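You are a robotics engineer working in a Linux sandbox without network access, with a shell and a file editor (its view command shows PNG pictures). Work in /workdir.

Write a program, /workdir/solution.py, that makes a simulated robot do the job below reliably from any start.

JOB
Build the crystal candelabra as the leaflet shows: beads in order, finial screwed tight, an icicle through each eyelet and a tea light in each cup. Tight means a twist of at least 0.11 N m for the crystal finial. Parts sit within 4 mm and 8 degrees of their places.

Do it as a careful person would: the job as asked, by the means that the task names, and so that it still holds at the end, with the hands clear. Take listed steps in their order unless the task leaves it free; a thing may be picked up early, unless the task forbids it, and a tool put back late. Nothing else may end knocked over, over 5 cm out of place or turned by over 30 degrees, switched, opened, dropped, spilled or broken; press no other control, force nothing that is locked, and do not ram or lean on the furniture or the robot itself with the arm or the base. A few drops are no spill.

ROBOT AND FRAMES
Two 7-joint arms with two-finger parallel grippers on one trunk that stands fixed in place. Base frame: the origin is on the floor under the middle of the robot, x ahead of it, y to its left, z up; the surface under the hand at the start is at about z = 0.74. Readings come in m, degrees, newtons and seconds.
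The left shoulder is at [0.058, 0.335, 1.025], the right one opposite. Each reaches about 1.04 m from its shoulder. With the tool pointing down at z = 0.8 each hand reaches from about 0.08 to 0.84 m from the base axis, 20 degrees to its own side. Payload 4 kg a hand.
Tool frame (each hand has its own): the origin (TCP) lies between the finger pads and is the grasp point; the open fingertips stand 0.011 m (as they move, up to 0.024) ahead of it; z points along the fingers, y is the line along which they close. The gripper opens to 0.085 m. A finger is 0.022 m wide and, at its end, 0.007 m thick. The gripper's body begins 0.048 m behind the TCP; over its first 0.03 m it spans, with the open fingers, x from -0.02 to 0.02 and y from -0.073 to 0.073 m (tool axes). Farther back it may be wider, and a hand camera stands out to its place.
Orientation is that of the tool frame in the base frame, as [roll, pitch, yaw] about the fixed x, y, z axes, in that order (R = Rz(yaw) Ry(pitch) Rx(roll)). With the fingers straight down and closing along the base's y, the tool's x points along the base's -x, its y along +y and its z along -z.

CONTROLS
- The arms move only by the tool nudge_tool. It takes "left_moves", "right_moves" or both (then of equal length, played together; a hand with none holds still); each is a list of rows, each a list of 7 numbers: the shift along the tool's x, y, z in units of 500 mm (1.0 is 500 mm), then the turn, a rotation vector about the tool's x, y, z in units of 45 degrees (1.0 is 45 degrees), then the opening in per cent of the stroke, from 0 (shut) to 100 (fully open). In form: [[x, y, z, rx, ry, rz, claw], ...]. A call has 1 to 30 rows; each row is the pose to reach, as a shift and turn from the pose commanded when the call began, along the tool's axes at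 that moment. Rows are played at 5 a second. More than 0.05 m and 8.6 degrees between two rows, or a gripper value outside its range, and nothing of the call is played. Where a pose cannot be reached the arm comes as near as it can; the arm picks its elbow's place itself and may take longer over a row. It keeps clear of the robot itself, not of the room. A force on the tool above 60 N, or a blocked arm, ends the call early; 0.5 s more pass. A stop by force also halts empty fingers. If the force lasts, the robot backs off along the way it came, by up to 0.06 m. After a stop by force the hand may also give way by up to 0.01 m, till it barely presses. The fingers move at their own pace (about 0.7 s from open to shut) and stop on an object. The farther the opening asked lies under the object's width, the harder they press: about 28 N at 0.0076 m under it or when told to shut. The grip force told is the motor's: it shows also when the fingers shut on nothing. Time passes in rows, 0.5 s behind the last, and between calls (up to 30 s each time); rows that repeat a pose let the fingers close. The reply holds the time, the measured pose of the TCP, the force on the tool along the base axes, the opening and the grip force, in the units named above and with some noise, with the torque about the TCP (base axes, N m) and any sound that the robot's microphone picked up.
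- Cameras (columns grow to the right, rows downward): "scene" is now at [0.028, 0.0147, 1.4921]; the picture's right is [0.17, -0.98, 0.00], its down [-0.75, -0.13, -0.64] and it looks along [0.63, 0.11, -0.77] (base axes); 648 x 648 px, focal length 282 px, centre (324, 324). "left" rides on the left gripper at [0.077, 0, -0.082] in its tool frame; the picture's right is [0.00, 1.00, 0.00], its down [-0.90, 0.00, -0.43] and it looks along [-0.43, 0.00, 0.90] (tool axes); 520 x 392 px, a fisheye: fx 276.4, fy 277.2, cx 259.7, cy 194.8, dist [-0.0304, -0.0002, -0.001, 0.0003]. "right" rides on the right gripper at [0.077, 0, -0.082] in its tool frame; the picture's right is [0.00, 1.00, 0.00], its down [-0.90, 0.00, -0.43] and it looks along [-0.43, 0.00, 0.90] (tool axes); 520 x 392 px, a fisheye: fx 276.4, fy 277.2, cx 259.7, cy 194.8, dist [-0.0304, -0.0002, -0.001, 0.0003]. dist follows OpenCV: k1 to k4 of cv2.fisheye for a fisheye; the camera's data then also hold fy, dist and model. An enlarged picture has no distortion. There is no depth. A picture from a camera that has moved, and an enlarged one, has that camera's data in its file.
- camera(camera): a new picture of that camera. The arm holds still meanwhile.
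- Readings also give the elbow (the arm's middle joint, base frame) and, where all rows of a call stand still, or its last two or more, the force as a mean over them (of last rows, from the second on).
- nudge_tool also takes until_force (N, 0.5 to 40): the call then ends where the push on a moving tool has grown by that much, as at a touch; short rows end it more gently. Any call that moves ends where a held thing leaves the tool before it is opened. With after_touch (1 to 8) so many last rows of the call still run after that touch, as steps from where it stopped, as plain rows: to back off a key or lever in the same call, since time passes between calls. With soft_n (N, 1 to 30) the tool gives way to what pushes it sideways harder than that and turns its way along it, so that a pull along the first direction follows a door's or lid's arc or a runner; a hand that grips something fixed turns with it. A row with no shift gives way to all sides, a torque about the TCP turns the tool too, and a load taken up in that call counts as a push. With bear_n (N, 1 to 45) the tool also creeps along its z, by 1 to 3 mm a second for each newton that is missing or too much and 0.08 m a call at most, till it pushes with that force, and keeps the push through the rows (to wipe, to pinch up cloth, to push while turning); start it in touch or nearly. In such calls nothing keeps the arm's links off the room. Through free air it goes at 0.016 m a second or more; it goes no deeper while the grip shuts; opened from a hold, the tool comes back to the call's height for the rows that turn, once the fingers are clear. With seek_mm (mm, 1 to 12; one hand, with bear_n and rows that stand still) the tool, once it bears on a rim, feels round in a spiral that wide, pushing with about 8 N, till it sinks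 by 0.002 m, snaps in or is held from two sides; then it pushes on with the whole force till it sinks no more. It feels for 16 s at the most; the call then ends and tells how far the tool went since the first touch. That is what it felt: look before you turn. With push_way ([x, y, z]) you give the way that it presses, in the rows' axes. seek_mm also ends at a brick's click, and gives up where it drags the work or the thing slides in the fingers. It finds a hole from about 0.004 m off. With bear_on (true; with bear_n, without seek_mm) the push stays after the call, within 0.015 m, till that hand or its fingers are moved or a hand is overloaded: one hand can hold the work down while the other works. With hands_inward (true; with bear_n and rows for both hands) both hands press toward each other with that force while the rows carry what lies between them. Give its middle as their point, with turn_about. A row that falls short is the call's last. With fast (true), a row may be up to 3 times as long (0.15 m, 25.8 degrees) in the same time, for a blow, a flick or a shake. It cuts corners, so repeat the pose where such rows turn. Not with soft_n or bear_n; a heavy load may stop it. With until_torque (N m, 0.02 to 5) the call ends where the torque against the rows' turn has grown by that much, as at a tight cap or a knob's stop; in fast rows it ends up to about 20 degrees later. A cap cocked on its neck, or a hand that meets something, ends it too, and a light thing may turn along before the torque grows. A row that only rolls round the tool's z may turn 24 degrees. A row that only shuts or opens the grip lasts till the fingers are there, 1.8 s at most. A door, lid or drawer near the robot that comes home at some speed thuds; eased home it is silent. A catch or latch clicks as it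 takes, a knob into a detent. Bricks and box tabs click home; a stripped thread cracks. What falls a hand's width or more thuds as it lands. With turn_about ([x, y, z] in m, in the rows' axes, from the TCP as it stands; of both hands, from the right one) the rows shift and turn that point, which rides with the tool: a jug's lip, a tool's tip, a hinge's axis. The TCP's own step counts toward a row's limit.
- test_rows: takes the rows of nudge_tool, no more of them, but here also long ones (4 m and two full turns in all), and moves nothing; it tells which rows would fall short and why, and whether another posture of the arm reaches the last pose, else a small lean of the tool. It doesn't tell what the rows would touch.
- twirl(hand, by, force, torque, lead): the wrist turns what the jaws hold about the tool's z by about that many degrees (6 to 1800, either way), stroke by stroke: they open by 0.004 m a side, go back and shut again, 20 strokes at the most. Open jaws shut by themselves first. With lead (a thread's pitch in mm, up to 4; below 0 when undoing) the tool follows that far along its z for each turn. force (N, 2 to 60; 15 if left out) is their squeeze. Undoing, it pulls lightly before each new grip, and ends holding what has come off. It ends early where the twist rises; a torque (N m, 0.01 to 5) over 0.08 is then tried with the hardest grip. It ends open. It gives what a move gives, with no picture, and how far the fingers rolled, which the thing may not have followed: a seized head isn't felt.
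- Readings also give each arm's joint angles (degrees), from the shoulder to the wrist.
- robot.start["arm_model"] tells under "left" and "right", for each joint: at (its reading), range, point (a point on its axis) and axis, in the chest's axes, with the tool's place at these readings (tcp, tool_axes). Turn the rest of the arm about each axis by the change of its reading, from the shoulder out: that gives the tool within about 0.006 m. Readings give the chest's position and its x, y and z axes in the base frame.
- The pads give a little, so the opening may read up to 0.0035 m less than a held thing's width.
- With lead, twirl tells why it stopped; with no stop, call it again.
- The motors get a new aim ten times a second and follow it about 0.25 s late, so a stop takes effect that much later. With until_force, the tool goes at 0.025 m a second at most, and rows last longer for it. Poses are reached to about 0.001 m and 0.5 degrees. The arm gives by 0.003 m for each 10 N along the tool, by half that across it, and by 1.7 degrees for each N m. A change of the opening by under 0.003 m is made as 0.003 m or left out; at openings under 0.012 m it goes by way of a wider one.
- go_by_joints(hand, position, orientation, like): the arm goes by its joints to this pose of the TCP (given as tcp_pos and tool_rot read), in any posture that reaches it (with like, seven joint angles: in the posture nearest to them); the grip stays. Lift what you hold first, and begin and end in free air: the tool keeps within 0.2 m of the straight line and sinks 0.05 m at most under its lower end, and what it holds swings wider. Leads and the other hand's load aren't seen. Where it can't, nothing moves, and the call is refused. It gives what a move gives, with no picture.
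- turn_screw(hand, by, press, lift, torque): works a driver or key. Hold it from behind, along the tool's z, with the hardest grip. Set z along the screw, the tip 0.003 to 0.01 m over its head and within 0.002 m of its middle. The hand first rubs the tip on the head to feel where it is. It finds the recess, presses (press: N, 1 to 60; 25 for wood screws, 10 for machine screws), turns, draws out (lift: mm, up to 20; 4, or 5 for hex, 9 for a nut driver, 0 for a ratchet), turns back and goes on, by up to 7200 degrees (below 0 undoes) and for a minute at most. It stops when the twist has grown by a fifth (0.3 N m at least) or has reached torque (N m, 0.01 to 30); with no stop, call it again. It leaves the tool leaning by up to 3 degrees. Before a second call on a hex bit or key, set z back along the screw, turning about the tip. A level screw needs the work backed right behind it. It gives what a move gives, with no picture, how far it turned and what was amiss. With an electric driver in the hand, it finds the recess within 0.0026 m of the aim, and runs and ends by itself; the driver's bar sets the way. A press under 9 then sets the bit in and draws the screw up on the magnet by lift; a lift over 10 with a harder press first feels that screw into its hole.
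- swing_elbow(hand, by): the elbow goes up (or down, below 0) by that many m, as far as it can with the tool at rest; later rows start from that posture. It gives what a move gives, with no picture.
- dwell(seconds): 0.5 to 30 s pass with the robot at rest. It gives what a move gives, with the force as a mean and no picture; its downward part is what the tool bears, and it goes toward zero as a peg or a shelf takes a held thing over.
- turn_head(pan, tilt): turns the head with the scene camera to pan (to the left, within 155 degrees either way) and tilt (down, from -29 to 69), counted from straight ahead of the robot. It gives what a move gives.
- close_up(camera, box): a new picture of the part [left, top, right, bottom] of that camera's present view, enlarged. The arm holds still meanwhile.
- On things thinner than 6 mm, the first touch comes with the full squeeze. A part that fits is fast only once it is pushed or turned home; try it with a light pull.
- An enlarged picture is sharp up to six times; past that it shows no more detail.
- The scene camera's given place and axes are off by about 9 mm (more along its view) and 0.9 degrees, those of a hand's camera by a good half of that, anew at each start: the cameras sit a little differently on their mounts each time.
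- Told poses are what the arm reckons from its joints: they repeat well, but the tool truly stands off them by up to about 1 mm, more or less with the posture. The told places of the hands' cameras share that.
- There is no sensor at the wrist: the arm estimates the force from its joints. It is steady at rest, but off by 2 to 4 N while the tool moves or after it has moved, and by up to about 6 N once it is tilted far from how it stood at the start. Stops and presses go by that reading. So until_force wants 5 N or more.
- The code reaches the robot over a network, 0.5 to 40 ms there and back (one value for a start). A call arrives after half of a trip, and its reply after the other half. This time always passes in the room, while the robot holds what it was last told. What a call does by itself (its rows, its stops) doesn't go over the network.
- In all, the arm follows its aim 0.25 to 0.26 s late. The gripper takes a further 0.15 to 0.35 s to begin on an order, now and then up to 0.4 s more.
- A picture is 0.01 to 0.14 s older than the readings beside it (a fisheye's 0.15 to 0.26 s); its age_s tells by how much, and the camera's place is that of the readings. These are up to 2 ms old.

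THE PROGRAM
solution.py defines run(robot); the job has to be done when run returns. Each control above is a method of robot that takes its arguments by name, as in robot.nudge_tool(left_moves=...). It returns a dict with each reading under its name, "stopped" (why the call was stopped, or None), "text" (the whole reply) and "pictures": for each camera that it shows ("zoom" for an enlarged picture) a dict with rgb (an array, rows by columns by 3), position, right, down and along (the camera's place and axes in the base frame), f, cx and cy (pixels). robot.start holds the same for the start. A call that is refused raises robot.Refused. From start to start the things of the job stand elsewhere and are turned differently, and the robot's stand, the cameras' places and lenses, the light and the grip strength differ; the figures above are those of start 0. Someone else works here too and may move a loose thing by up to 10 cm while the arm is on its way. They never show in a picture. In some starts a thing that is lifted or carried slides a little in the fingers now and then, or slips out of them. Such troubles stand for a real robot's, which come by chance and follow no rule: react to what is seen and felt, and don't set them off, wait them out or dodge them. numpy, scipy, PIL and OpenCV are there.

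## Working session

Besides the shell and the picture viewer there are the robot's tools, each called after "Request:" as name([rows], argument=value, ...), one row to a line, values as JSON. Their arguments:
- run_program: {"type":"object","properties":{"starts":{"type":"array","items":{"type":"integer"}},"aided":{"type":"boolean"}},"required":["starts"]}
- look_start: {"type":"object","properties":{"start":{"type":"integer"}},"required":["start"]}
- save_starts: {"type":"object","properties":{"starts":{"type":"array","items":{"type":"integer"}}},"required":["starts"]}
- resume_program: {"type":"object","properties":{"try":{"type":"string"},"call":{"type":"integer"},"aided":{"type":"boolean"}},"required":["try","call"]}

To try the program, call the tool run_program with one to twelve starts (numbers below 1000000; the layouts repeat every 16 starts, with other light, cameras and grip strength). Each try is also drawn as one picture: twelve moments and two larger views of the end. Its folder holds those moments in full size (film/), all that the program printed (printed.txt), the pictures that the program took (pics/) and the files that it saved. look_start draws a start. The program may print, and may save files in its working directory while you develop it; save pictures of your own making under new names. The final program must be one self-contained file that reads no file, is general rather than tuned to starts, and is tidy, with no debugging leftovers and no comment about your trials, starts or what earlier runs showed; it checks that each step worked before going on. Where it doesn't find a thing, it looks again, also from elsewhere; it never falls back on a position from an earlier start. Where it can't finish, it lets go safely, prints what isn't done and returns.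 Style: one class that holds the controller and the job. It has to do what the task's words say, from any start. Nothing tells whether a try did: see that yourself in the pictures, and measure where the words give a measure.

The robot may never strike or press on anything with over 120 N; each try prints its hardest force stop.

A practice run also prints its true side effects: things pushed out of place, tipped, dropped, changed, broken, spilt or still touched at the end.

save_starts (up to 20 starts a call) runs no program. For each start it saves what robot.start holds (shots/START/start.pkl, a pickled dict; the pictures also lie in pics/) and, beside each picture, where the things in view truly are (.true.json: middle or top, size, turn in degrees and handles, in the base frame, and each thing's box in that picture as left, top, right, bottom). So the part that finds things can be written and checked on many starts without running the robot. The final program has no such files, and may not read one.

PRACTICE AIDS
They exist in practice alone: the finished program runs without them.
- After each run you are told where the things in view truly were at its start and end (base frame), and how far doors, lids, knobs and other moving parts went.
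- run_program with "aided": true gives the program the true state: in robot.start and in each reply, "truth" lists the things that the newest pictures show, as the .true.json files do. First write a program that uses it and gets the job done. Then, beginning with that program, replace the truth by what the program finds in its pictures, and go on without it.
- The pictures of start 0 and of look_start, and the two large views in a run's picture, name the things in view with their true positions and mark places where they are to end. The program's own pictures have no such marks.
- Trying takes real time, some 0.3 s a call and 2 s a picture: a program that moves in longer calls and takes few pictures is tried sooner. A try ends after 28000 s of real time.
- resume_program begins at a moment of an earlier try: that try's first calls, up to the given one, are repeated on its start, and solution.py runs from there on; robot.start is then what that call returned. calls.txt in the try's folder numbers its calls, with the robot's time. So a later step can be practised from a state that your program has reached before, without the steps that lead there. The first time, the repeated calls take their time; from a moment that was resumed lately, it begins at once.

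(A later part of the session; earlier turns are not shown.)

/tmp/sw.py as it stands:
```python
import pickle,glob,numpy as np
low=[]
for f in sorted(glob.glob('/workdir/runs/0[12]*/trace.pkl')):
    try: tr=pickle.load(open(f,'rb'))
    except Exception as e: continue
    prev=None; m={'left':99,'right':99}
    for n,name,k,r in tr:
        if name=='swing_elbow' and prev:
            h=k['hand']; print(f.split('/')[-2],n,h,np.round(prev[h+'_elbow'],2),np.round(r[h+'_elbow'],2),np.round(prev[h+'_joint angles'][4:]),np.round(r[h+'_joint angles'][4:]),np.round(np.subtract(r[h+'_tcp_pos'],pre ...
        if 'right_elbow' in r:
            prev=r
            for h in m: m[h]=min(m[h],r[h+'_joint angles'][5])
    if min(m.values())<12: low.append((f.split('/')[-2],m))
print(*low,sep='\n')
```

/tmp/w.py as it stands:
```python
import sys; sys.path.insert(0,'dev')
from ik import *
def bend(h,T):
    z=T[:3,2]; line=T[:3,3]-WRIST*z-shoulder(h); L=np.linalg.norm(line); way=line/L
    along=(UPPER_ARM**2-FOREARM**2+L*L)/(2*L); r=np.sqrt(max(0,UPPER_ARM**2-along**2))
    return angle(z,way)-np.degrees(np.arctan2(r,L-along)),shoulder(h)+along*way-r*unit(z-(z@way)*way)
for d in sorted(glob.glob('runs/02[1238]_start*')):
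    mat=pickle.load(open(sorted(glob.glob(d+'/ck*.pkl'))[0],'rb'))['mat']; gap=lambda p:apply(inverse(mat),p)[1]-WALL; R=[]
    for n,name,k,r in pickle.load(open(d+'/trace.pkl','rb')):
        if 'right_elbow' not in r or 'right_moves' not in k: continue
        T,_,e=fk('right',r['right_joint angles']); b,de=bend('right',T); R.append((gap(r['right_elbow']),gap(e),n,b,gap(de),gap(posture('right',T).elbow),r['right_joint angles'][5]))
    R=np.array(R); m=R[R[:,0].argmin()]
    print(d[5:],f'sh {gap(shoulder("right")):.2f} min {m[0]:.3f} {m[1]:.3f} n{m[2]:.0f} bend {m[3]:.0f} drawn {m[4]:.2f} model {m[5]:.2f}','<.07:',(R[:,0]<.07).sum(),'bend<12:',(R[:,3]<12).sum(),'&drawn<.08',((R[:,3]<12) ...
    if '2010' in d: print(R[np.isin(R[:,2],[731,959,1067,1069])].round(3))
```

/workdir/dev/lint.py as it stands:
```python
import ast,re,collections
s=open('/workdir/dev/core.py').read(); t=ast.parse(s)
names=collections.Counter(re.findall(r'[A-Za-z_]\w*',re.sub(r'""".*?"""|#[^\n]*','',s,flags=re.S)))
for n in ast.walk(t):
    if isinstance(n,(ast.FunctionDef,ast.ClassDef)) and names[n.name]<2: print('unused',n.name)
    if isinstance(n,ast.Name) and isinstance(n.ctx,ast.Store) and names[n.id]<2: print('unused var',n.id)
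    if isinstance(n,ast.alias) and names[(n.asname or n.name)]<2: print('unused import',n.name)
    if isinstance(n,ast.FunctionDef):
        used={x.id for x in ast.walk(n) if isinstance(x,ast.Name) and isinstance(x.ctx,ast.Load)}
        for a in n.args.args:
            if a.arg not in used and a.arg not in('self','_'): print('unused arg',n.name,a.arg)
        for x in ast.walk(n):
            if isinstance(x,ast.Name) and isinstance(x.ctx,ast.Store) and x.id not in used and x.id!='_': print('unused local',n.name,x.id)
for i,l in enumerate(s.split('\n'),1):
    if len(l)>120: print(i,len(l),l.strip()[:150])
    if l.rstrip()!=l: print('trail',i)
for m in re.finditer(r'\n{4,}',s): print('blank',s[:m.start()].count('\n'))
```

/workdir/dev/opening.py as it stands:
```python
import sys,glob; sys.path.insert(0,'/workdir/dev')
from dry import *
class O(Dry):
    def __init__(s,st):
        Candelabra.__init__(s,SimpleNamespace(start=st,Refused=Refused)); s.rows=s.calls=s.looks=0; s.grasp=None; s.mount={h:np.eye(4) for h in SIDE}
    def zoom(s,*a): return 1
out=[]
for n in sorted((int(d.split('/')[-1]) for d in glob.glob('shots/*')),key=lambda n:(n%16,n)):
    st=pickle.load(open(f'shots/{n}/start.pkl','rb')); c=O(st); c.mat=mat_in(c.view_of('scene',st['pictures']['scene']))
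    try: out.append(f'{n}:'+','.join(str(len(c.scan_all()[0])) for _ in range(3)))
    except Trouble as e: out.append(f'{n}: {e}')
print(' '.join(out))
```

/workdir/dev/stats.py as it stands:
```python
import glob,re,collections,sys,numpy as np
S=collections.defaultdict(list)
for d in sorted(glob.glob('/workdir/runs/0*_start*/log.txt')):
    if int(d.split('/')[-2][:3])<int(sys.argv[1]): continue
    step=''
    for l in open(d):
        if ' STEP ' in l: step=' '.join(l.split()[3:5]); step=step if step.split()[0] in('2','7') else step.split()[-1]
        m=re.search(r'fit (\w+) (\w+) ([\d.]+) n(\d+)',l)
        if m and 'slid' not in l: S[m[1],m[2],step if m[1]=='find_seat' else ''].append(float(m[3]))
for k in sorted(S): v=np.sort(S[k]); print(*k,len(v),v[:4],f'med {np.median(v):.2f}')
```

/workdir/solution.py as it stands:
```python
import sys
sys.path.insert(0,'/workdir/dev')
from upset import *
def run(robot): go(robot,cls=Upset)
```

```bash
cd /workdir && python dev/lint.py; (N=8 timeout 570 python dev/dryfin.py 0 1 3 4 6 7 8 > /tmp/finA.txt 2>&1) & (N=8 timeout 570 python dev/dryfin.py 2 5 9 11 12 13 15 > /tmp/finB.txt 2>&1); wait; cat /tmp/finA.txt /tmp/finB.txt
```

```text
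unused Candelabra
unused run
0 2 g106 f2 j55 | 3 g201 f1 j57 | 3 g90 f103 j25 | 2 g214 f0 j46 | 3 g169 f0 j61 | 3 g88 f2 j44 | 3 g101 f2 j58 | 2 g235 f1 j64
1 2 g194 f0 j31 | 3 g115 f3 j29 | 3 g119 f3 j28 | 3 g55 f102 j19 | 3 g100 f2 j55 | 3 g102 f1 j30 | 2 g81 f2 j53 | 3 g92 f0 j15
3 3 g155 f3 j12 | 3 g174 f2 j36 | 2 g207 f1 j21 | 3 g169 f1 j52 | 3 g112 f1 j26 | 3 g174 f2 j36 | 3 g174 f2 j36 | 3 g162 f3 j12
4 3 g140 f0 j23 | 3 g76 f2 j28 | 3 g103 f102 j3 | 3 g130 f0 j33 | 3 g115 f4 j49 | 3 g131 f2 j49 | 3 g170 f0 j23 | 3 g147 f0 j48
6 3 g95 f2 j27 | 3 g81 f101 j14 | 3 g627 f1 j36 | 2 g160 f1 j47 | 3 g104 f101 j15 | 3 g153 f1 j43 | 2 g84 f3 j13 | 3 g160 f2 j21
7 3 g253 f1 j41 | 2 g85 f1 j40 | 3 g82 f101 j13 | 3 g253 f1 j37 | 2 g181 f0 j42 | 2 g295 f0 j43 | 3 g91 f1 j39 | 3 g94 f101 j15
8 3 g257 f1 j44 | 3 g166 f1 j31 | 2 g280 f1 j23 | 3 g92 f3 j31 | 3 g92 f3 j31 | 3 g155 f1 j54 | 2 g222 f0 j56 | 3 g202 f2 j30
2 3 g190 f1 j33 | 2 g134 f3 j38 | 3 g110 f3 j52 | 3 g95 f4 j15 | 2 g244 f1 j67 | 2 g232 f2 j57 | 3 g209 f1 j42 | 3 g111 f3 j52
5 3 g259 f2 j63 | 3 g144 f103 j13 | 3 g145 f1 j44 | 3 g140 f1 j43 | 3 g182 f2 j60 | 3 g201 f2 j37 | 2 g274 f3 j42 | 3 g182 f2 j60
9 3 g104 f2 j46 | 3 g122 f1 j28 | 3 g223 f2 j52 | 2 g155 f3 j55 | 3 g190 f3 j40 | 3 g195 f2 j52 | 2 g95 f2 j53 | 2 g144 f2 j45
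11 2 g166 f1 j36 | 2 g159 f1 j36 | 3 g237 f1 j23 | 2 g304 f0 j44 | 3 g86 f1 j48 | 2 g168 f1 j44 | 2 g111 f1 j36 | 2 g260 f0 j41
12 2 g99 f3 j50 | 3 g77 f4 j28 | 3 g103 f4 j18 | 2 g88 f3 j57 | 3 g77 f3 j49 | 2 g90 f3 j38 | 2 g133 f2 j52 | 2 g186 f2 j56
13 3 g112 f1 j57 | 3 g78 f1 j35 | 3 g128 f1 j30 | 3 g189 f2 j57 | 3 g138 f1 j31 | 3 g85 f2 j50 | 3 g99 f3 j15 | 3 g139 f1 j52
15 3 g133 f1 j19 | 3 g104 f1 j34 | 2 g140 f2 j53 | 2 g81 f0 j50 | 3 g81 f1 j50 | 3 g114 f0 j35 | 3 g106 f2 j15 | 2 g109 f0 j50
```

```bash
cd /workdir && printf "import sys\nsys.path.insert(0,'/workdir/dev')\nfrom full import *\ndef run(robot): go(robot)\n" > solution.py; (timeout 570 python dev/dryfall.py 0 3 10 14 > /tmp/fallA.txt 2>&1) & (timeout 570 python dev/opening.py > /tmp/open.txt 2>&1); wait; cut -c1-420 /tmp/fallA.txt; tail -5 /tmp/open.txt | cut -c1-300; wc -l /tmp/open.txt; cat dev/full.py | head -70
```

```text
0 foot@128 ok 4P | foot@180 ok 3 | bead@90 ok 2 | spacer@90 ok 1 | ball@45 ok 1 | ball@90 ok 2 | icicle@86 FAIL not be reached 0 | icicle@86 FAIL not be reached 0 | icicle@-86 ok 3P | cup@67 ok 1 | cup@90 ok 2 | cup@180 ok 3 | light@90 ok 1 | light@135 ok 2
3 foot@128 ok 3 | foot@180 ok 4 t16 | bead@90 ok 1 | spacer@90 ok 2 | ball@45 ok 1 | ball@90 ok 2 | icicle@86 FAIL not be reached 0 | icicle@86 ok 3P | icicle@-86 ok 2 | cup@67 ok 1 | cup@90 ok 2 | cup@180 ok 4 | light@90 ok 2 | light@135 ok 2
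10 foot@128 ok 2 | foot@180 ok 3 | bead@90 ok 2 | spacer@90 ok 2 | ball@45 ok 1 | ball@90 ok 2 | icicle@86 FAIL not be reached 0 | icicle@86 ok 3P | icicle@-86 ok 2 | cup@67 ok 1 | cup@90 ok 1 | cup@180 ok 5P t18 | light@90 ok 2 | light@135 ok 3P
14 foot@128 ok 2 | foot@180 ok 3 | bead@90 ok 2 | spacer@90 ok 2 | ball@45 ok 1 | ball@90 ok 1 | icicle@86 ok 2 | icicle@86 ok 3P | icicle@-86 ok 1 | cup@67 ok 1 | cup@90 ok 2 | cup@180 ok 4P | light@90 ok 1 | light@135 ok 2
0:82,70,82 2000:82,70,82 2016:82,70,82 2032:82,70,82 1:82,70,82 2001:82,70,82 2017:82,70,82 2033:82,70,82 2:82,71,82 2002:82,70,82 2018:82,70,82 2034:82,70,82 3:82,70,82 19:82,70,82 35:81,70,81 2003:81,70,82 2019:81,70,82 2035:81,70,82 4:82,75,82 68:82,76,82 2004:82,75,82 2020:83,76,82 2036:82,75,82
1 /tmp/open.txt
from vt import *
import inspect,io
_fit=core.fit
class Full(Dev):
    KEEP=('mat','scenery','built','loose','mount','parked','opening','held','surveys','lens','offered','tried','refuted','screwed','tight','inspected')
    def __init__(s,robot):
        super().__init__(robot); s.ims=[]; s.labels=[]; s.pics=[]; s.sheetno=0
        def fit2(item,views,others=(),*a,**k):
            r=_fit(item,views,others,*a,**k); who=inspect.stack(0)[1].function.replace('find_detail','find_seat')
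            if who in('measure','take','check_grip','find_seat','in_place','refit'):
                R=s.tool(s.held.hand)[:3,:3] if who=='check_grip' else np.eye(3)
                d=R.T@(middle(r)-middle(item))*1e3; w=R.T@np.degrees(turn_vector(r.T[:3,:3]@item.T[:3,:3].T))
                s.log(f'  fit {who} {item.kind} {r.score:.2f} n{r.count} d{d.round(1)} w{w.round(1)}'+(' slid' if who=='check_grip' and a else ''))
                if who=='check_grip' and a and r.score<=s.last+.08: return r
                s.last=r.score
                near=k.get('near'); crop=(near[0],near[1]) if near else (middle(r),shape(r.kind).radius*1.15+.006)
                for v in views[:2] if who!='refit' or r.score>.35 else []:
                    s.ims.append(draw(v,[r],others,size=260,crop=crop)); s.labels.append(f'{s.n} {who} {r.score:.2f}'); v.blurred={}
                s.pics.append(dict(n=s.n,who=who,item=item.T.copy(),kind=item.kind,res=r.T.copy(),others=[(o.kind,o.T.copy()) for o in others],views=[slimj(v) for v in views[:2]],a=a,k=k))
            return r
        core.fit=fit2; core.print=s.say
    def say(s,*a): s.log('PRINT',*a)
    def call(s,name,**k):
        r=super().call(name,**k)
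        if r.get('heard'): s.log('HEARD',r['heard'])
        return r
    def flush(s,name):
        if s.ims: sheet(s.ims,6,f's{s.sheetno:02d}_{name}.jpg',s.labels); pickle.dump(s.pics,open(f's{s.sheetno:02d}.pkl','wb')); s.sheetno+=1
        s.ims=[]; s.labels=[]; s.pics=[]
    def make_out(s,views,spots):
        pickle.dump(dict(views=[slimj(v) for v in views],spots=spots,mat=s.mat,scenery=s.scenery,built=s.built,loose=s.loose),open(f'scan{s.surveys}.pkl','wb'))
        super().make_out(views,spots); s.log('world',' '.join(f'{i.kind}{np.round(middle(i)[:2],3).tolist()}'+(f'@{tilt(i):.0f}' if tilt(i)>1 else '') for i in s.loose+s.parts()[:1]),'missing',dict(s.missing()))
    def inspect(s):
        pickle.dump({k:getattr(s,k) for k in s.KEEP},open(f'ck{s.n}.pkl','wb')); s.log('STEP inspect'); sa=s.scan_all
        def scan():
            v,x=sa(); pickle.dump(dict(views=[slimj(w) for w in v],spots=x,mat=s.mat,scenery=s.scenery,built=s.built,loose=s.loose),open('scan99.pkl','wb')); return v,x
        s.scan_all=scan
        try: super().inspect()
        finally: s.flush('inspect'); s.scan_all=sa
    def measure(s,item,views):
        r=super().measure(item,views); s.log(f'  measured {r.score if hasattr(r,"score") else -1:.2f} tilt {tilt(r):.0f} d{((middle(r)-middle(item))*1e3).round(1)}'); return r
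    def take(s,item,goals,entry,plan):
        s.log('take',item.kind,middle(item).round(3),f'tilt {tilt(item):.0f}','seat' if entry else 'aside',plan.hand,plan.grip.pitch,f'{plan.cost:.1f}')
        p=super().take(item,goals,entry,plan); lean=lambda T:angle(T[:3,2],-UP)
        s.log(' took',p and f'pitch {p.grip.pitch} lift {p.grip.lift} lean {lean(p.pick):.0f},{lean(p.place):.0f} drop {p.drop*1e3:.0f} w {s.state[p.hand+"_grip_width"]} F {s.state[p.hand+"_gripper_force"]}'); return p
    def lower(s,goal,start):
        r=super().lower(goal,start); h=s.held.hand; s.log(f' lower left {r*1e3:.1f} off',((s.tool(h)[:2,3]-goal[:2,3])*1e3).round(1),s.state[h+'_force']); return r
    def stroke(s,hand,T,deg):
        r=super().stroke(hand,T,deg); S=s.state; s.log(f' stroke {s.screwed} twist {r:.2f}',S[hand+'_tcp_pos'],s.trace[-2][3][hand+'_force'],s.trace[-2][3][hand+'_grip_width'],S[hand+'_joint angles'][::6]); return r
    def screw_tight(s):
        pickle.dump({k:getattr(s,k) for k in s.KEEP},open(f'ck{s.n}.pkl','wb')); s.log('STEP screw')
        try: super().screw_tight()
        finally: s.flush('screw')
    def build(s,step):
        pickle.dump({k:getattr(s,k) for k in s.KEEP},open(f'ck{s.n}.pkl','wb')); s.log('STEP',len(s.built),step.kind,f'real {time.time()-s.t0:.0f} cpu {time.process_time():.0f}')
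        try: super().build(step)
        finally: s.flush(step.kind)
def slimj(v):
    d=dict(vars(v)); d['blurred']={}; d['rgb']=cv2.imencode('.jpg',v.rgb,[1,97])[1]; return d
def go(robot,ck=None,cls=Full):
    c=cls(robot)
    try:
        if ck:
            vars(c).update(pickle.load(open(ck,'rb'))); rec=c.recover; c.recover=lambda:setattr(c,'recover',rec)
        c.run()
    except Exception: c.log(traceback.format_exc())
    finally: c.flush('end'); c.dump(); print('built',len(c.built)-1,'calls',c.n)
```

Request:
run_program(starts=[74,83,80,84,78,71])

```text
start 74: the program ran to its end; ended at 1407 s after 1014 calls; force stops 0; side effects: none; picture: runs/029_start74/film.png
truly, at the start (base frame, m): candelabra base middle [0.545, 0.186, 0.84], turned -76.0 degrees; silver stem foot middle [0.696, 0.089, 0.761], turned -55.0 degrees; teal crystal bead middle [0.609, -0.125, 0.762], turned 108.0 degrees; rhinestone spacer middle [0.676, 0.212, 0.753], turned 176.0 degrees; clear crystal ball middle [0.705, -0.106, 0.767], turned 107.0 degrees; rhinestone spacer middle [0.463, 0.155, 0.753], turned 102.0 degrees; candelabra crown middle [0.505, 0.522, 0.757], turned -128.0 degrees; teal crystal bead middle [0.683, -0.22, 0.754], turned 131.0 degrees; crystal peg cup middle [0.465, -0.214, 0.765], turned -166.0 degrees; gold tea light middle [0.312, 0.338, 0.765], turned -6.0 degrees; teal icicle middle [0.491, 0.289, 0.787], turned -76.0 degrees; crystal peg cup middle [0.391, 0.156, 0.765], turned -96.0 degrees; gold tea light middle [0.435, 0.243, 0.767], turned -81.0 degrees; teal icicle middle [0.532, 0.299, 0.787], turned -76.0 degrees; crystal peg cup middle [0.431, -0.028, 0.765], turned 43.0 degrees; gold tea light middle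 [0.279, 0.458, 0.764], turned -45.0 degrees
truly, at the end (base frame, m): candelabra base middle [0.546, 0.186, 0.84], turned -77.0 degrees; silver stem foot middle [0.546, 0.185, 0.774], turned -27.0 degrees; teal crystal bead middle [0.546, 0.186, 0.905], turned 64.0 degrees; rhinestone spacer middle [0.546, 0.186, 0.82], turned 167.0 degrees; clear crystal ball middle [0.546, 0.186, 0.844], turned 98.0 degrees; rhinestone spacer middle [0.546, 0.186, 0.868], turned 125.0 degrees; candelabra crown middle [0.546, 0.186, 0.882], turned -168.0 degrees; teal crystal bead middle [0.546, 0.185, 0.801], turned -64.0 degrees; crystal peg cup middle [0.563, 0.109, 0.893], turned 175.0 degrees; gold tea light middle [0.469, 0.17, 0.92], turned 69.0 degrees; teal icicle middle [0.612, 0.143, 0.865], turned -98.0 degrees; crystal peg cup middle [0.623, 0.202, 0.893], turned -69.0 degrees; gold tea light middle [0.564, 0.11, 0.92], turned -76.0 degrees; teal icicle middle [0.504, 0.12, 0.865], turned -95.0 degrees; crystal peg cup middle [0.47, 0.169, 0.893], turned 46.0 degrees; gold tea light middle [0.623, 0.202, 0.92], turned 37.0 degrees
built 20 calls 1014

start 83: the program ran to its end; ended at 1449 s after 1047 calls; force stops 0; side effects: none; picture: runs/029_start83/film.png
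truly, at the start (base frame, m): candelabra base middle [0.635, 0.001, 0.84], turned 84.0 degrees; silver stem foot middle [0.701, -0.116, 0.761], turned -91.0 degrees; teal crystal bead middle [0.477, 0.116, 0.762], turned -155.0 degrees; rhinestone spacer middle [0.729, 0.024, 0.753], turned -76.0 degrees; clear crystal ball middle [0.731, -0.181, 0.767], turned 150.0 degrees; rhinestone spacer middle [0.691, -0.273, 0.753], turned 169.0 degrees; candelabra crown middle [0.651, 0.395, 0.757], turned 87.0 degrees; teal crystal bead middle [0.455, -0.091, 0.762], turned -9.0 degrees; crystal peg cup middle [0.477, 0.028, 0.762], turned 20.0 degrees; gold tea light middle [0.423, 0.278, 0.764], turned -101.0 degrees; teal icicle middle [0.587, 0.204, 0.787], turned -91.0 degrees; crystal peg cup middle [0.622, -0.179, 0.765], turned -72.0 degrees; gold tea light middle [0.426, 0.467, 0.764], turned 116.0 degrees; teal icicle middle [0.629, 0.203, 0.787], turned -91.0 degrees; crystal peg cup middle [0.446, -0.212, 0.765], turned -27.0 degrees; gold tea light middle [0.522, 0.189, 0.767], turned 66.0 degrees
truly, at the end (base frame, m): candelabra base middle [0.636, 0.001, 0.84], turned 84.0 degrees; silver stem foot middle [0.636, 0.002, 0.774], turned -74.0 degrees; teal crystal bead middle [0.635, 0.002, 0.801], turned -177.0 degrees; rhinestone spacer middle [0.636, 0.001, 0.868], turned -83.0 degrees; clear crystal ball middle [0.636, 0.001, 0.844], turned 152.0 degrees; rhinestone spacer middle [0.636, 0.001, 0.82], turned -142.0 degrees; candelabra crown middle [0.636, 0.001, 0.882], turned 84.0 degrees; teal crystal bead middle [0.636, 0.001, 0.905], turned -57.0 degrees; crystal peg cup middle [0.628, -0.076, 0.893], turned -29.0 degrees; gold tea light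 middle [0.559, 0.008, 0.92], turned -30.0 degrees; teal icicle middle [0.576, -0.047, 0.865], turned -116.0 degrees; crystal peg cup middle [0.713, -0.007, 0.893], turned 38.0 degrees; gold tea light middle [0.628, -0.077, 0.92], turned 59.0 degrees; teal icicle middle [0.587, 0.061, 0.865], turned -103.0 degrees; crystal peg cup middle [0.559, 0.009, 0.893], turned 17.0 degrees; gold tea light middle [0.713, -0.007, 0.92], turned 56.0 degrees
built 20 calls 1047

start 80: the program ran to its end; ended at 1702 s after 1340 calls; force stops 0; side effects: none; picture: runs/029_start80/film.png
truly, at the start (base frame, m): candelabra base middle [0.586, 0.063, 0.84], turned -88.0 degrees; silver stem foot middle [0.73, 0.079, 0.76], turned 65.0 degrees; teal crystal bead middle [0.432, -0.057, 0.762], turned -127.0 degrees; rhinestone spacer middle [0.649, -0.032, 0.753], turned 116.0 degrees; clear crystal ball middle [0.729, -0.246, 0.767], turned 61.0 degrees; rhinestone spacer middle [0.411, 0.073, 0.753], turned 153.0 degrees; candelabra crown middle [0.614, 0.319, 0.757], turned -88.0 degrees; teal crystal bead middle [0.665, -0.304, 0.762], turned -38.0 degrees; crystal peg cup middle [0.406, -0.186, 0.757], turned 114.0 degrees; gold tea light middle [0.383, 0.277, 0.764], turned -176.0 degrees; teal icicle middle [0.555, 0.175, 0.787], turned -88.0 degrees; crystal peg cup middle [0.575, -0.214, 0.765], turned 150.0 degrees; gold tea light middle [0.471, 0.258, 0.767], turned 94.0 degrees; teal icicle middle [0.597, 0.176, 0.787], turned -88.0 degrees; crystal peg cup middle [0.569, -0.111, 0.765], turned 148.0 degrees; gold tea light middle [0.433, 0.503, 0.759], turned 141.0 degrees
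truly, at the end (base frame, m): candelabra base middle [0.586, 0.063, 0.84], turned -90.0 degrees; silver stem foot middle [0.587, 0.062, 0.774], turned 93.0 degrees; teal crystal bead middle [0.587, 0.062, 0.801], turned -58.0 degrees; rhinestone spacer middle [0.586, 0.061, 0.82], turned 141.0 degrees; clear crystal ball middle [0.587, 0.063, 0.844], turned 99.0 degrees; rhinestone spacer middle [0.586, 0.063, 0.868], turned -175.0 degrees; candelabra crown middle [0.587, 0.062, 0.882], turned -90.0 degrees; teal crystal bead middle [0.586, 0.062, 0.905], turned 113.0 degrees; crystal peg cup middle [0.509, 0.063, 0.893], turned -153.0 degrees; gold tea light middle [0.586, -0.015, 0.92], turned -98.0 degrees; teal icicle middle [0.532, 0.008, 0.865], turned -121.0 degrees; crystal peg cup middle [0.587, 0.14, 0.893], turned 109.0 degrees; gold tea light middle [0.664, 0.063, 0.92], turned 91.0 degrees; teal icicle middle [0.641, 0.007, 0.865], turned -63.0 degrees; crystal peg cup middle [0.664, 0.062, 0.893], turned 79.0 degrees; gold tea light middle [0.587, 0.14, 0.92], turned 111.0 degrees
built 20 calls 1340

start 84: the program ran to its end; ended at 1452 s after 1028 calls; force stops 0; side effects: none; picture: runs/029_start84/film.png
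truly, at the start (base frame, m): candelabra base middle [0.497, 0.143, 0.84], turned -77.0 degrees; silver stem foot middle [0.58, 0.208, 0.761], turned -169.0 degrees; teal crystal bead middle [0.581, -0.108, 0.762], turned -150.0 degrees; rhinestone spacer middle [0.618, 0.105, 0.753], turned 64.0 degrees; clear crystal ball middle [0.778, -0.126, 0.759], turned -140.0 degrees; rhinestone spacer middle [0.404, 0.102, 0.753], turned -104.0 degrees; candelabra crown middle [0.455, 0.426, 0.757], turned -94.0 degrees; teal crystal bead middle [0.563, -0.041, 0.762], turned -125.0 degrees; crystal peg cup middle [0.489, -0.048, 0.765], turned -7.0 degrees; gold tea light middle [0.308, 0.384, 0.767], turned -62.0 degrees; teal icicle middle [0.444, 0.246, 0.787], turned -77.0 degrees; crystal peg cup middle [0.366, 0.094, 0.765], turned 104.0 degrees; gold tea light middle [0.25, 0.486, 0.765], turned -145.0 degrees; teal icicle middle [0.485, 0.256, 0.787], turned -77.0 degrees; crystal peg cup middle [0.419, -0.222, 0.765], turned -150.0 degrees; gold tea light middle [0.277, 0.227, 0.764], turned 26.0 degrees
truly, at the end (base frame, m): candelabra base middle [0.498, 0.143, 0.84], turned -79.0 degrees; silver stem foot middle [0.499, 0.143, 0.774], turned -105.0 degrees; teal crystal bead middle [0.499, 0.142, 0.905], turned -124.0 degrees; rhinestone spacer middle [0.498, 0.143, 0.82], turned 103.0 degrees; clear crystal ball middle [0.498, 0.143, 0.844], turned -105.0 degrees; rhinestone spacer middle [0.499, 0.143, 0.868], turned -94.0 degrees; candelabra crown middle [0.498, 0.143, 0.882], turned -80.0 degrees; teal crystal bead middle [0.497, 0.143, 0.801], turned -122.0 degrees; crystal peg cup middle [0.422, 0.129, 0.893], turned 11.0 degrees; gold tea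 light middle [0.485, 0.219, 0.92], turned -61.0 degrees; teal icicle middle [0.454, 0.079, 0.865], turned -104.0 degrees; crystal peg cup middle [0.575, 0.157, 0.893], turned 144.0 degrees; gold tea light middle [0.575, 0.158, 0.92], turned 122.0 degrees; teal icicle middle [0.562, 0.098, 0.865], turned -72.0 degrees; crystal peg cup middle [0.512, 0.066, 0.893], turned -62.0 degrees; gold tea light middle [0.513, 0.065, 0.92], turned 107.0 degrees
built 20 calls 1028

start 78: the program ran to its end; ended at 1476 s after 1104 calls; force stops 0; side effects: none; picture: runs/029_start78/film.png
truly, at the start (base frame, m): candelabra base middle [0.523, 0.026, 0.84], turned -97.0 degrees; silver stem foot middle [0.632, 0.036, 0.761], turned -15.0 degrees; teal crystal bead middle [0.539, -0.073, 0.762], turned -81.0 degrees; rhinestone spacer middle [0.653, -0.113, 0.75], turned -91.0 degrees; clear crystal ball middle [0.679, -0.269, 0.759], turned -122.0 degrees; rhinestone spacer middle [0.545, -0.365, 0.751], turned 97.0 degrees; candelabra crown middle [0.566, 0.343, 0.757], turned 85.0 degrees; teal crystal bead middle [0.337, -0.215, 0.762], turned -35.0 degrees; crystal peg cup middle [0.359, 0.079, 0.765], turned -97.0 degrees; gold tea light middle [0.407, 0.366, 0.767], turned -114.0 degrees; teal icicle middle [0.51, 0.142, 0.787], turned -97.0 degrees; crystal peg cup middle [0.452, -0.093, 0.765], turned 161.0 degrees; gold tea light middle [0.348, 0.164, 0.765], turned 125.0 degrees; teal icicle middle [0.551, 0.136, 0.787], turned -97.0 degrees; crystal peg cup middle [0.492, -0.231, 0.765], turned -136.0 degrees; gold tea light middle [0.453, 0.495, 0.759], turned -105.0 degrees
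truly, at the end (base frame, m): candelabra base middle [0.524, 0.026, 0.84], turned -97.0 degrees; silver stem foot middle [0.524, 0.027, 0.774], turned 26.0 degrees; teal crystal bead middle [0.524, 0.026, 0.801], turned -117.0 degrees; rhinestone spacer middle [0.524, 0.026, 0.82], turned -155.0 degrees; clear crystal ball middle [0.524, 0.026, 0.844], turned -81.0 degrees; candelabra crown middle [0.524, 0.026, 0.882], turned 82.0 degrees; teal crystal bead middle [0.524, 0.026, 0.905], turned -88.0 degrees; crystal peg cup middle [0.601, 0.015, 0.893], turned -86.0 degrees; gold tea light middle [0.447, 0.037, 0.92], turned -139.0 degrees; teal icicle middle [0.572, -0.036, 0.865], turned -104.0 degrees; crystal peg cup middle [0.447, 0.036, 0.893], turned -168.0 degrees; gold tea light middle [0.514, -0.05, 0.92], turned -156.0 degrees; teal icicle middle [0.462, -0.022, 0.865], turned -124.0 degrees; crystal peg cup middle [0.534, 0.103, 0.893], turned -94.0 degrees; gold tea light middle [0.535, 0.103, 0.92], turned -156.0 degrees; teal icicle middle [0.477, 0.087, 0.865], turned -132.0 degrees
built 20 calls 1104

start 71: the program ran to its end; ended at 1278 s after 879 calls; force stops 0; side effects: none; picture: runs/029_start71/film.png
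truly, at the start (base frame, m): candelabra base middle [0.533, -0.032, 0.84], turned -100.0 degrees; silver stem foot middle [0.601, -0.199, 0.761], turned 57.0 degrees; teal crystal bead middle [0.485, -0.181, 0.762], turned 74.0 degrees; rhinestone spacer middle [0.621, -0.067, 0.753], turned -25.0 degrees; clear crystal ball middle [0.705, -0.292, 0.759], turned 105.0 degrees; rhinestone spacer middle [0.315, -0.265, 0.753], turned 82.0 degrees; candelabra crown middle [0.633, 0.297, 0.757], turned 88.0 degrees; teal crystal bead middle [0.31, -0.37, 0.762], turned 92.0 degrees; crystal peg cup middle [0.406, -0.042, 0.765], turned -14.0 degrees; gold tea light middle [0.438, 0.388, 0.763], turned -138.0 degrees; teal icicle middle [0.524, 0.084, 0.787], turned -100.0 degrees; crystal peg cup middle [0.48, -0.406, 0.765], turned -114.0 degrees; gold tea light middle [0.462, 0.292, 0.767], turned -22.0 degrees; teal icicle middle [0.565, 0.077, 0.787], turned -100.0 degrees; crystal peg cup middle [0.343, -0.04, 0.757], turned -93.0 degrees; gold tea light middle [0.366, 0.134, 0.764], turned -78.0 degrees
truly, at the end (base frame, m): candelabra base middle [0.533, -0.032, 0.84], turned -100.0 degrees; silver stem foot middle [0.533, -0.033, 0.774], turned 62.0 degrees; teal crystal bead middle [0.532, -0.033, 0.801], turned 93.0 degrees; rhinestone spacer middle [0.533, -0.032, 0.82], turned -26.0 degrees; clear crystal ball middle [0.533, -0.033, 0.844], turned 137.0 degrees; rhinestone spacer middle [0.533, -0.032, 0.868], turned -172.0 degrees; candelabra crown middle [0.533, -0.032, 0.882], turned 80.0 degrees; teal crystal bead middle [0.533, -0.032, 0.905], turned -132.0 degrees; crystal peg cup middle [0.519, -0.109, 0.893], turned -46.0 degrees; gold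 tea light middle [0.546, 0.046, 0.92], turned 160.0 degrees; teal icicle middle [0.597, 0.012, 0.865], turned -108.0 degrees; crystal peg cup middle [0.546, 0.045, 0.893], turned -51.0 degrees; gold tea light middle [0.456, -0.018, 0.92], turned -43.0 degrees; teal icicle middle [0.488, 0.031, 0.865], turned -102.0 degrees; crystal peg cup middle [0.456, -0.018, 0.893], turned -88.0 degrees; gold tea light middle [0.519, -0.108, 0.92], turned 13.0 degrees
built 20 calls 879
```

```bash
cd /workdir; cat /tmp/hp.py | head -20; for s in 74 83 80 84 78 71; do echo == $s; grep -h "PRINT\|HEARD" runs/029_start$s/log.txt | cut -c1-150; done; sed -i 's/0[0-9*]*_start/029_start/; s#runs/[^/]*/trace#runs/029*/trace#' /tmp/w.py /tmp/hp.py; python /tmp/w.py; python /tmp/hp.py; sed 's#0\[12\]\*#029*#' /tmp/sw.py | python -
```

```text
import pickle,glob
for f in sorted(glob.glob('runs/0[12]*_start*/trace.pkl')):
    tr=pickle.load(open(f,'rb')); hp=[(n,r['hardest press of base, trunk or arm so far']) for n,_,k,r in tr if 'hardest press of base, trunk or arm so far' in r]
    keys={a for *_,r in tr for a in r if 'hard' in a or 'so far' in a}
    if keys: print(f.split('/')[1],hp[:1],hp[-1:],keys)
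== 74
[800 1243s] PRINT Looking again: the light slipped out
[1014 1407s] PRINT The candelabra is built.
== 83
[254 316s] PRINT Looking again: the crown slipped out
[1047 1449s] PRINT The candelabra is built.
== 80
[157 155s] HEARD thud
[157 155s] PRINT Looking again: the bead slipped out
[392 481s] PRINT Looking again: the crown is not where it was
[842 1166s] PRINT Looking again: the cup slipped out
[1027 1378s] PRINT Looking again: the cup slipped out
[1340 1702s] PRINT The candelabra is built.
== 84
[200 235s] HEARD thud
[200 235s] PRINT Looking again: the spacer slipped out
[1028 1452s] PRINT The candelabra is built.
== 78
[153 155s] HEARD thud
[153 155s] PRINT Looking again: the bead slipped out
[731 1064s] PRINT Looking again: the cup is not where it was
[1104 1476s] PRINT The candelabra is built.
== 71
[879 1278s] PRINT The candelabra is built.
021_start19 sh 0.11 min 0.062 0.062 n182 bend 90 drawn 0.00 model 0.08 <.07: 1 bend<12: 6 &drawn<.08 2
021_start21 sh 0.26 min 0.043 0.043 n322 bend 15 drawn -0.03 model 0.18 <.07: 1 bend<12: 9 &drawn<.08 4
021_start22 sh 0.17 min 0.115 0.115 n2 bend 72 drawn 0.20 model 0.23 <.07: 0 bend<12: 0 &drawn<.08 0
021_start24 sh 0.20 min 0.065 0.065 n351 bend 5 drawn -0.03 model 0.17 <.07: 1 bend<12: 19 &drawn<.08 9
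021_start26 sh 0.15 min 0.079 0.079 n1487 bend 72 drawn 0.27 model 0.25 <.07: 0 bend<12: 0 &drawn<.08 0
021_start29 sh 0.14 min 0.098 0.098 n3 bend 81 drawn 0.15 model 0.19 <.07: 0 bend<12: 6 &drawn<.08 6
022_start32 sh 0.16 min 0.015 0.016 n674 bend 55 drawn -0.01 model 0.15 <.07: 1 bend<12: 0 &drawn<.08 0
022_start33 sh 0.23 min 0.070 0.070 n501 bend 56 drawn 0.02 model 0.17 <.07: 0 bend<12: 0 &drawn<.08 0
022_start36 sh 0.17 min 0.123 0.124 n175 bend 52 drawn 0.06 model 0.20 <.07: 0 bend<12: 0 &drawn<.08 0
022_start41 sh 0.20 min 0.094 0.095 n382 bend 84 drawn 0.07 model 0.19 <.07: 0 bend<12: 0 &drawn<.08 0
022_start42 sh 0.15 min 0.123 0.123 n226 bend 83 drawn 0.18 model 0.19 <.07: 0 bend<12: 0 &drawn<.08 0
022_start43 sh 0.15 min 0.126 0.126 n3 bend 77 drawn 0.16 model 0.20 <.07: 0 bend<12: 0 &drawn<.08 0
023_start50 sh 0.37 min 0.164 0.164 n918 bend 52 drawn 0.12 model 0.31 <.07: 0 bend<12: 0 &drawn<.08 0
023_start51 sh 0.11 min 0.067 0.067 n120 bend 72 drawn -0.02 model 0.11 <.07: 1 bend<12: 4 &drawn<.08 0
023_start55 sh 0.17 min 0.116 0.116 n480 bend 69 drawn 0.00 model 0.18 <.07: 0 bend<12: 9 &drawn<.08 9
023_start60 sh 0.14 min 0.073 0.073 n357 bend 74 drawn -0.00 model 0.15 <.07: 0 bend<12: 0 &drawn<.08 0
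023_start62 sh 0.13 min 0.146 0.146 n243 bend 41 drawn 0.08 model 0.15 <.07: 0 bend<12: 0 &drawn<.08 0
023_start63 sh 0.19 min 0.107 0.108 n745 bend 32 drawn 0.10 model 0.16 <.07: 0 bend<12: 7 &drawn<.08 7
028_start2003 sh 0.11 min 0.021 0.021 n135 bend -8 drawn 0.07 model 0.22 <.07: 2 bend<12: 15 &drawn<.08 9
028_start2009 sh 0.20 min 0.039 0.039 n743 bend 66 drawn 0.02 model 0.18 <.07: 1 bend<12: 0 &drawn<.08 0
028_start2010 sh 0.15 min -0.002 -0.003 n731 bend -6 drawn 0.05 model 0.19 <.07: 14 bend<12: 45 &drawn<.08 39
[[  -0.002   -0.003  731.      -6.058    0.047    0.194  -10.6  ]
 [   0.008    0.009  959.      -7.324    0.062    0.193  -11.7  ]
 [  -0.001   -0.002 1067.      -3.489    0.066    0.192  -12.7  ]
 [  -0.002   -0.001 1069.       3.98     0.064    0.192  -12.7  ]]
028_start2011 sh 0.15 min 0.100 0.100 n1243 bend 76 drawn 0.02 model 0.16 <.07: 0 bend<12: 16 &drawn<.08 6
028_start2013 sh 0.14 min 0.096 0.097 n490 bend 81 drawn 0.04 model 0.15 <.07: 0 bend<12: 0 &drawn<.08 0
028_start68 sh 0.17 min 0.082 0.082 n946 bend 102 drawn 0.07 model 0.13 <.07: 0 bend<12: 0 &drawn<.08 0
029_start74 786 left [0.16 0.32 1.43] [0.16 0.32 1.43] [54.  9. 93.] [54.  9. 93.] [0.1 0.1 0.1]
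029_start74 788 left [0.17 0.31 1.43] [0.17 0.31 1.43] [63.  8. 90.] [63.  8. 90.] [0.1 0.  0.3]
029_start83 452 right [ 0.4  -0.37  1.27] [ 0.38 -0.29  1.29] [ 30.  68. -18.] [ 5. 64. -2.] [-0.4  0.   0.1]
029_start83 454 right [ 0.39 -0.37  1.28] [ 0.38 -0.32  1.3 ] [ 28.  67. 101.] [ 14.  64. 110.] [0.3 0.8 0.3]
('029_start74', {'left': 6.4, 'right': 40.1})
```

View /workdir/runs/029_start78/film.png

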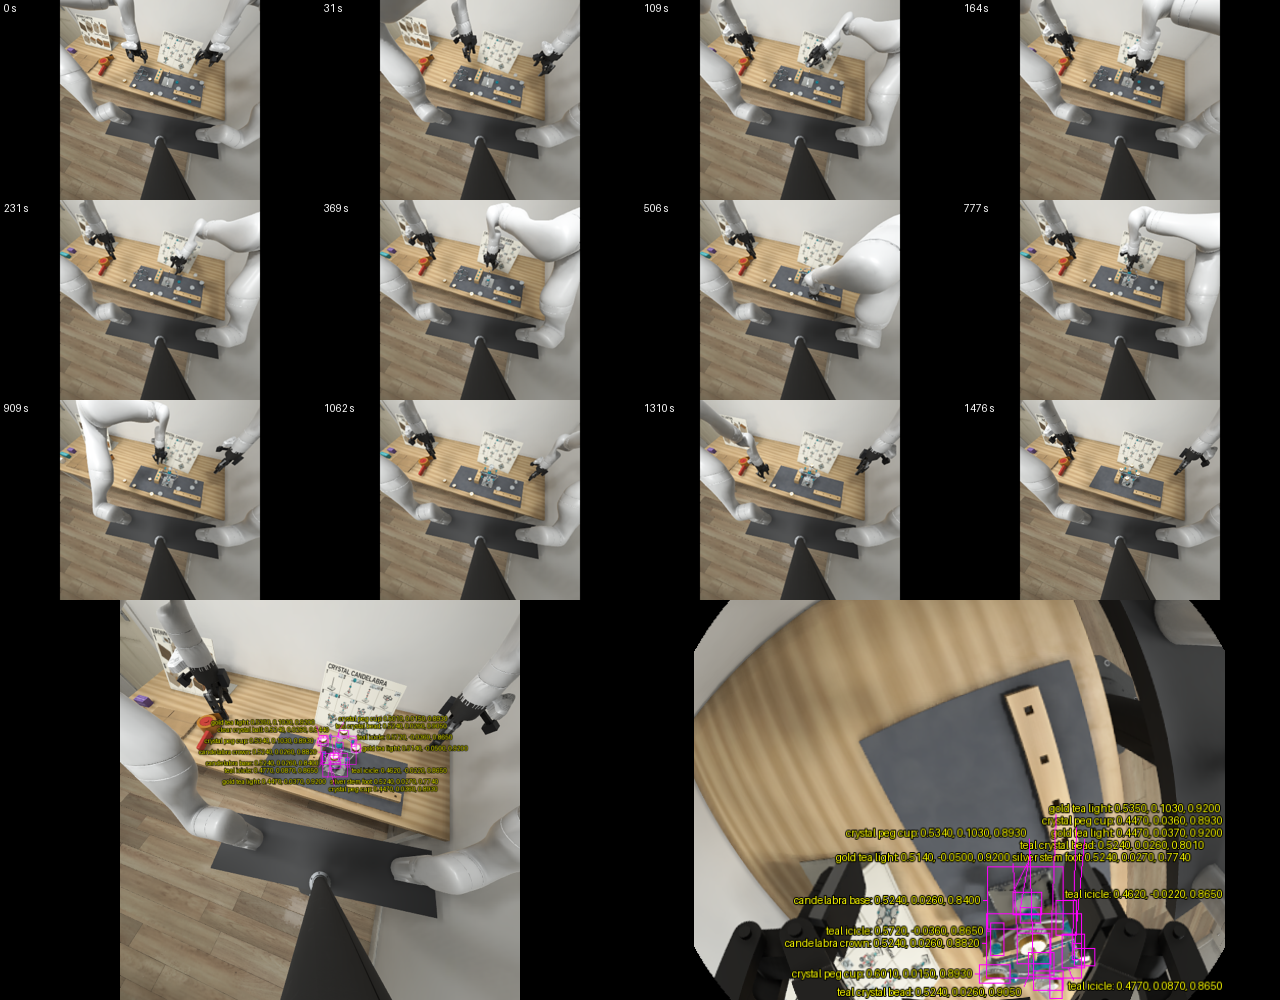

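```bash
cd /workdir && grep -n glob /tmp/w.py; sed -E "s#glob\.glob\('[^']*'\)#glob.glob('/workdir/runs/029*')#" /tmp/w.py > /tmp/w29.py; cat /tmp/w29.py | head -20; python /tmp/w29.py | cut -c1-60; python dev/stats.py 029 2>&1 | tail -30 | cut -c1-200
```

```text
7:for d in sorted(glob.glob('runs/02[1238]_start*')):
8:    mat=pickle.load(open(sorted(glob.glob(d+'/ck*.pkl'))[0],'rb'))['mat']; gap=lambda p:apply(inverse(mat),p)[1]-WALL; R=[]
import sys; sys.path.insert(0,'dev')
from ik import *
def bend(h,T):
    z=T[:3,2]; line=T[:3,3]-WRIST*z-shoulder(h); L=np.linalg.norm(line); way=line/L
    along=(UPPER_ARM**2-FOREARM**2+L*L)/(2*L); r=np.sqrt(max(0,UPPER_ARM**2-along**2))
    return angle(z,way)-np.degrees(np.arctan2(r,L-along)),shoulder(h)+along*way-r*unit(z-(z@way)*way)
for d in sorted(glob.glob('/workdir/runs/029*')):
    mat=pickle.load(open(sorted(glob.glob(d+'/ck*.pkl'))[0],'rb'))['mat']; gap=lambda p:apply(inverse(mat),p)[1]-WALL; R=[]
    for n,name,k,r in pickle.load(open(d+'/trace.pkl','rb')):
        if 'right_elbow' not in r or 'right_moves' not in k: continue
        T,_,e=fk('right',r['right_joint angles']); b,de=bend('right',T); R.append((gap(r['right_elbow']),gap(e),n,b,gap(de),gap(posture('right',T).elbow),r['right_joint angles'][5]))
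    R=np.array(R); m=R[R[:,0].argmin()]
    print(d[5:],f'sh {gap(shoulder("right")):.2f} min {m[0]:.3f} {m[1]:.3f} n{m[2]:.0f} bend {m[3]:.0f} drawn {m[4]:.2f} model {m[5]:.2f}','<.07:',(R[:,0]<.07).sum(),'bend<12:',(R[:,3]<12).sum(),'&drawn<.08',((R[:,3]<12)&(R[:,4]<.08)).sum())
    if '2010' in d: print(R[np.isin(R[:,2],[731,959,1067,1069])].round(3))
dir/runs/029_start71 sh 0.16 min 0.103 0.103 n319 bend 29 dr
dir/runs/029_start74 sh 0.15 min 0.103 0.103 n325 bend 49 dr
dir/runs/029_start78 sh 0.12 min 0.076 0.076 n142 bend 51 dr
dir/runs/029_start80 sh 0.16 min 0.088 0.089 n298 bend 66 dr
dir/runs/029_start83 sh 0.11 min 0.076 0.076 n463 bend 53 dr
dir/runs/029_start84 sh 0.17 min 0.093 0.093 n454 bend 60 dr
find_seat cup light 24 [0.6  0.64 0.65 0.66] med 0.72
in_place ball  6 [0.57 0.69 0.7  0.71] med 0.70
in_place bead  14 [0.18 0.23 0.59 0.62] med 0.66
in_place crown  6 [0.52 0.56 0.59 0.61] med 0.60
in_place cup  49 [0.13 0.56 0.58 0.58] med 0.66
in_place finial  12 [0.53 0.62 0.64 0.65] med 0.66
in_place foot  6 [0.52 0.63 0.65 0.71] med 0.68
in_place icicle  48 [0.47 0.51 0.53 0.54] med 0.63
in_place light  48 [0.55 0.57 0.58 0.62] med 0.76
in_place spacer  13 [0.38 0.56 0.6  0.6 ] med 0.62
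measure ball  6 [0.41 0.42 0.5  0.68] med 0.59
measure bead  14 [0.63 0.64 0.64 0.65] med 0.71
measure crown  8 [0.5  0.52 0.53 0.55] med 0.56
measure cup  28 [0.04 0.47 0.48 0.59] med 0.69
measure finial  21 [0.52 0.55 0.56 0.56] med 0.66
measure foot  7 [0.56 0.75 0.78 0.79] med 0.79
measure icicle  24 [0.55 0.57 0.57 0.58] med 0.62
measure light  26 [0.56 0.57 0.6  0.63] med 0.77
measure spacer  13 [0.61 0.69 0.7  0.7 ] med 0.74
refit base  123 [0.04 0.08 0.1  0.11] med 0.20
refit crown  48 [0.45 0.52 0.53 0.54] med 0.63
take ball  6 [0.42 0.43 0.45 0.71] med 0.58
take bead  14 [0.69 0.71 0.72 0.74] med 0.81
take crown  8 [0.07 0.57 0.59 0.6 ] med 0.60
take cup  27 [0.41 0.6  0.63 0.64] med 0.70
take finial  19 [0.46 0.49 0.49 0.53] med 0.62
take foot  7 [0.67 0.82 0.84 0.85] med 0.85
take icicle  24 [0.   0.42 0.47 0.51] med 0.59
take light  26 [0.68 0.7  0.71 0.74] med 0.79
take spacer  13 [0.69 0.74 0.78 0.78] med 0.81
```

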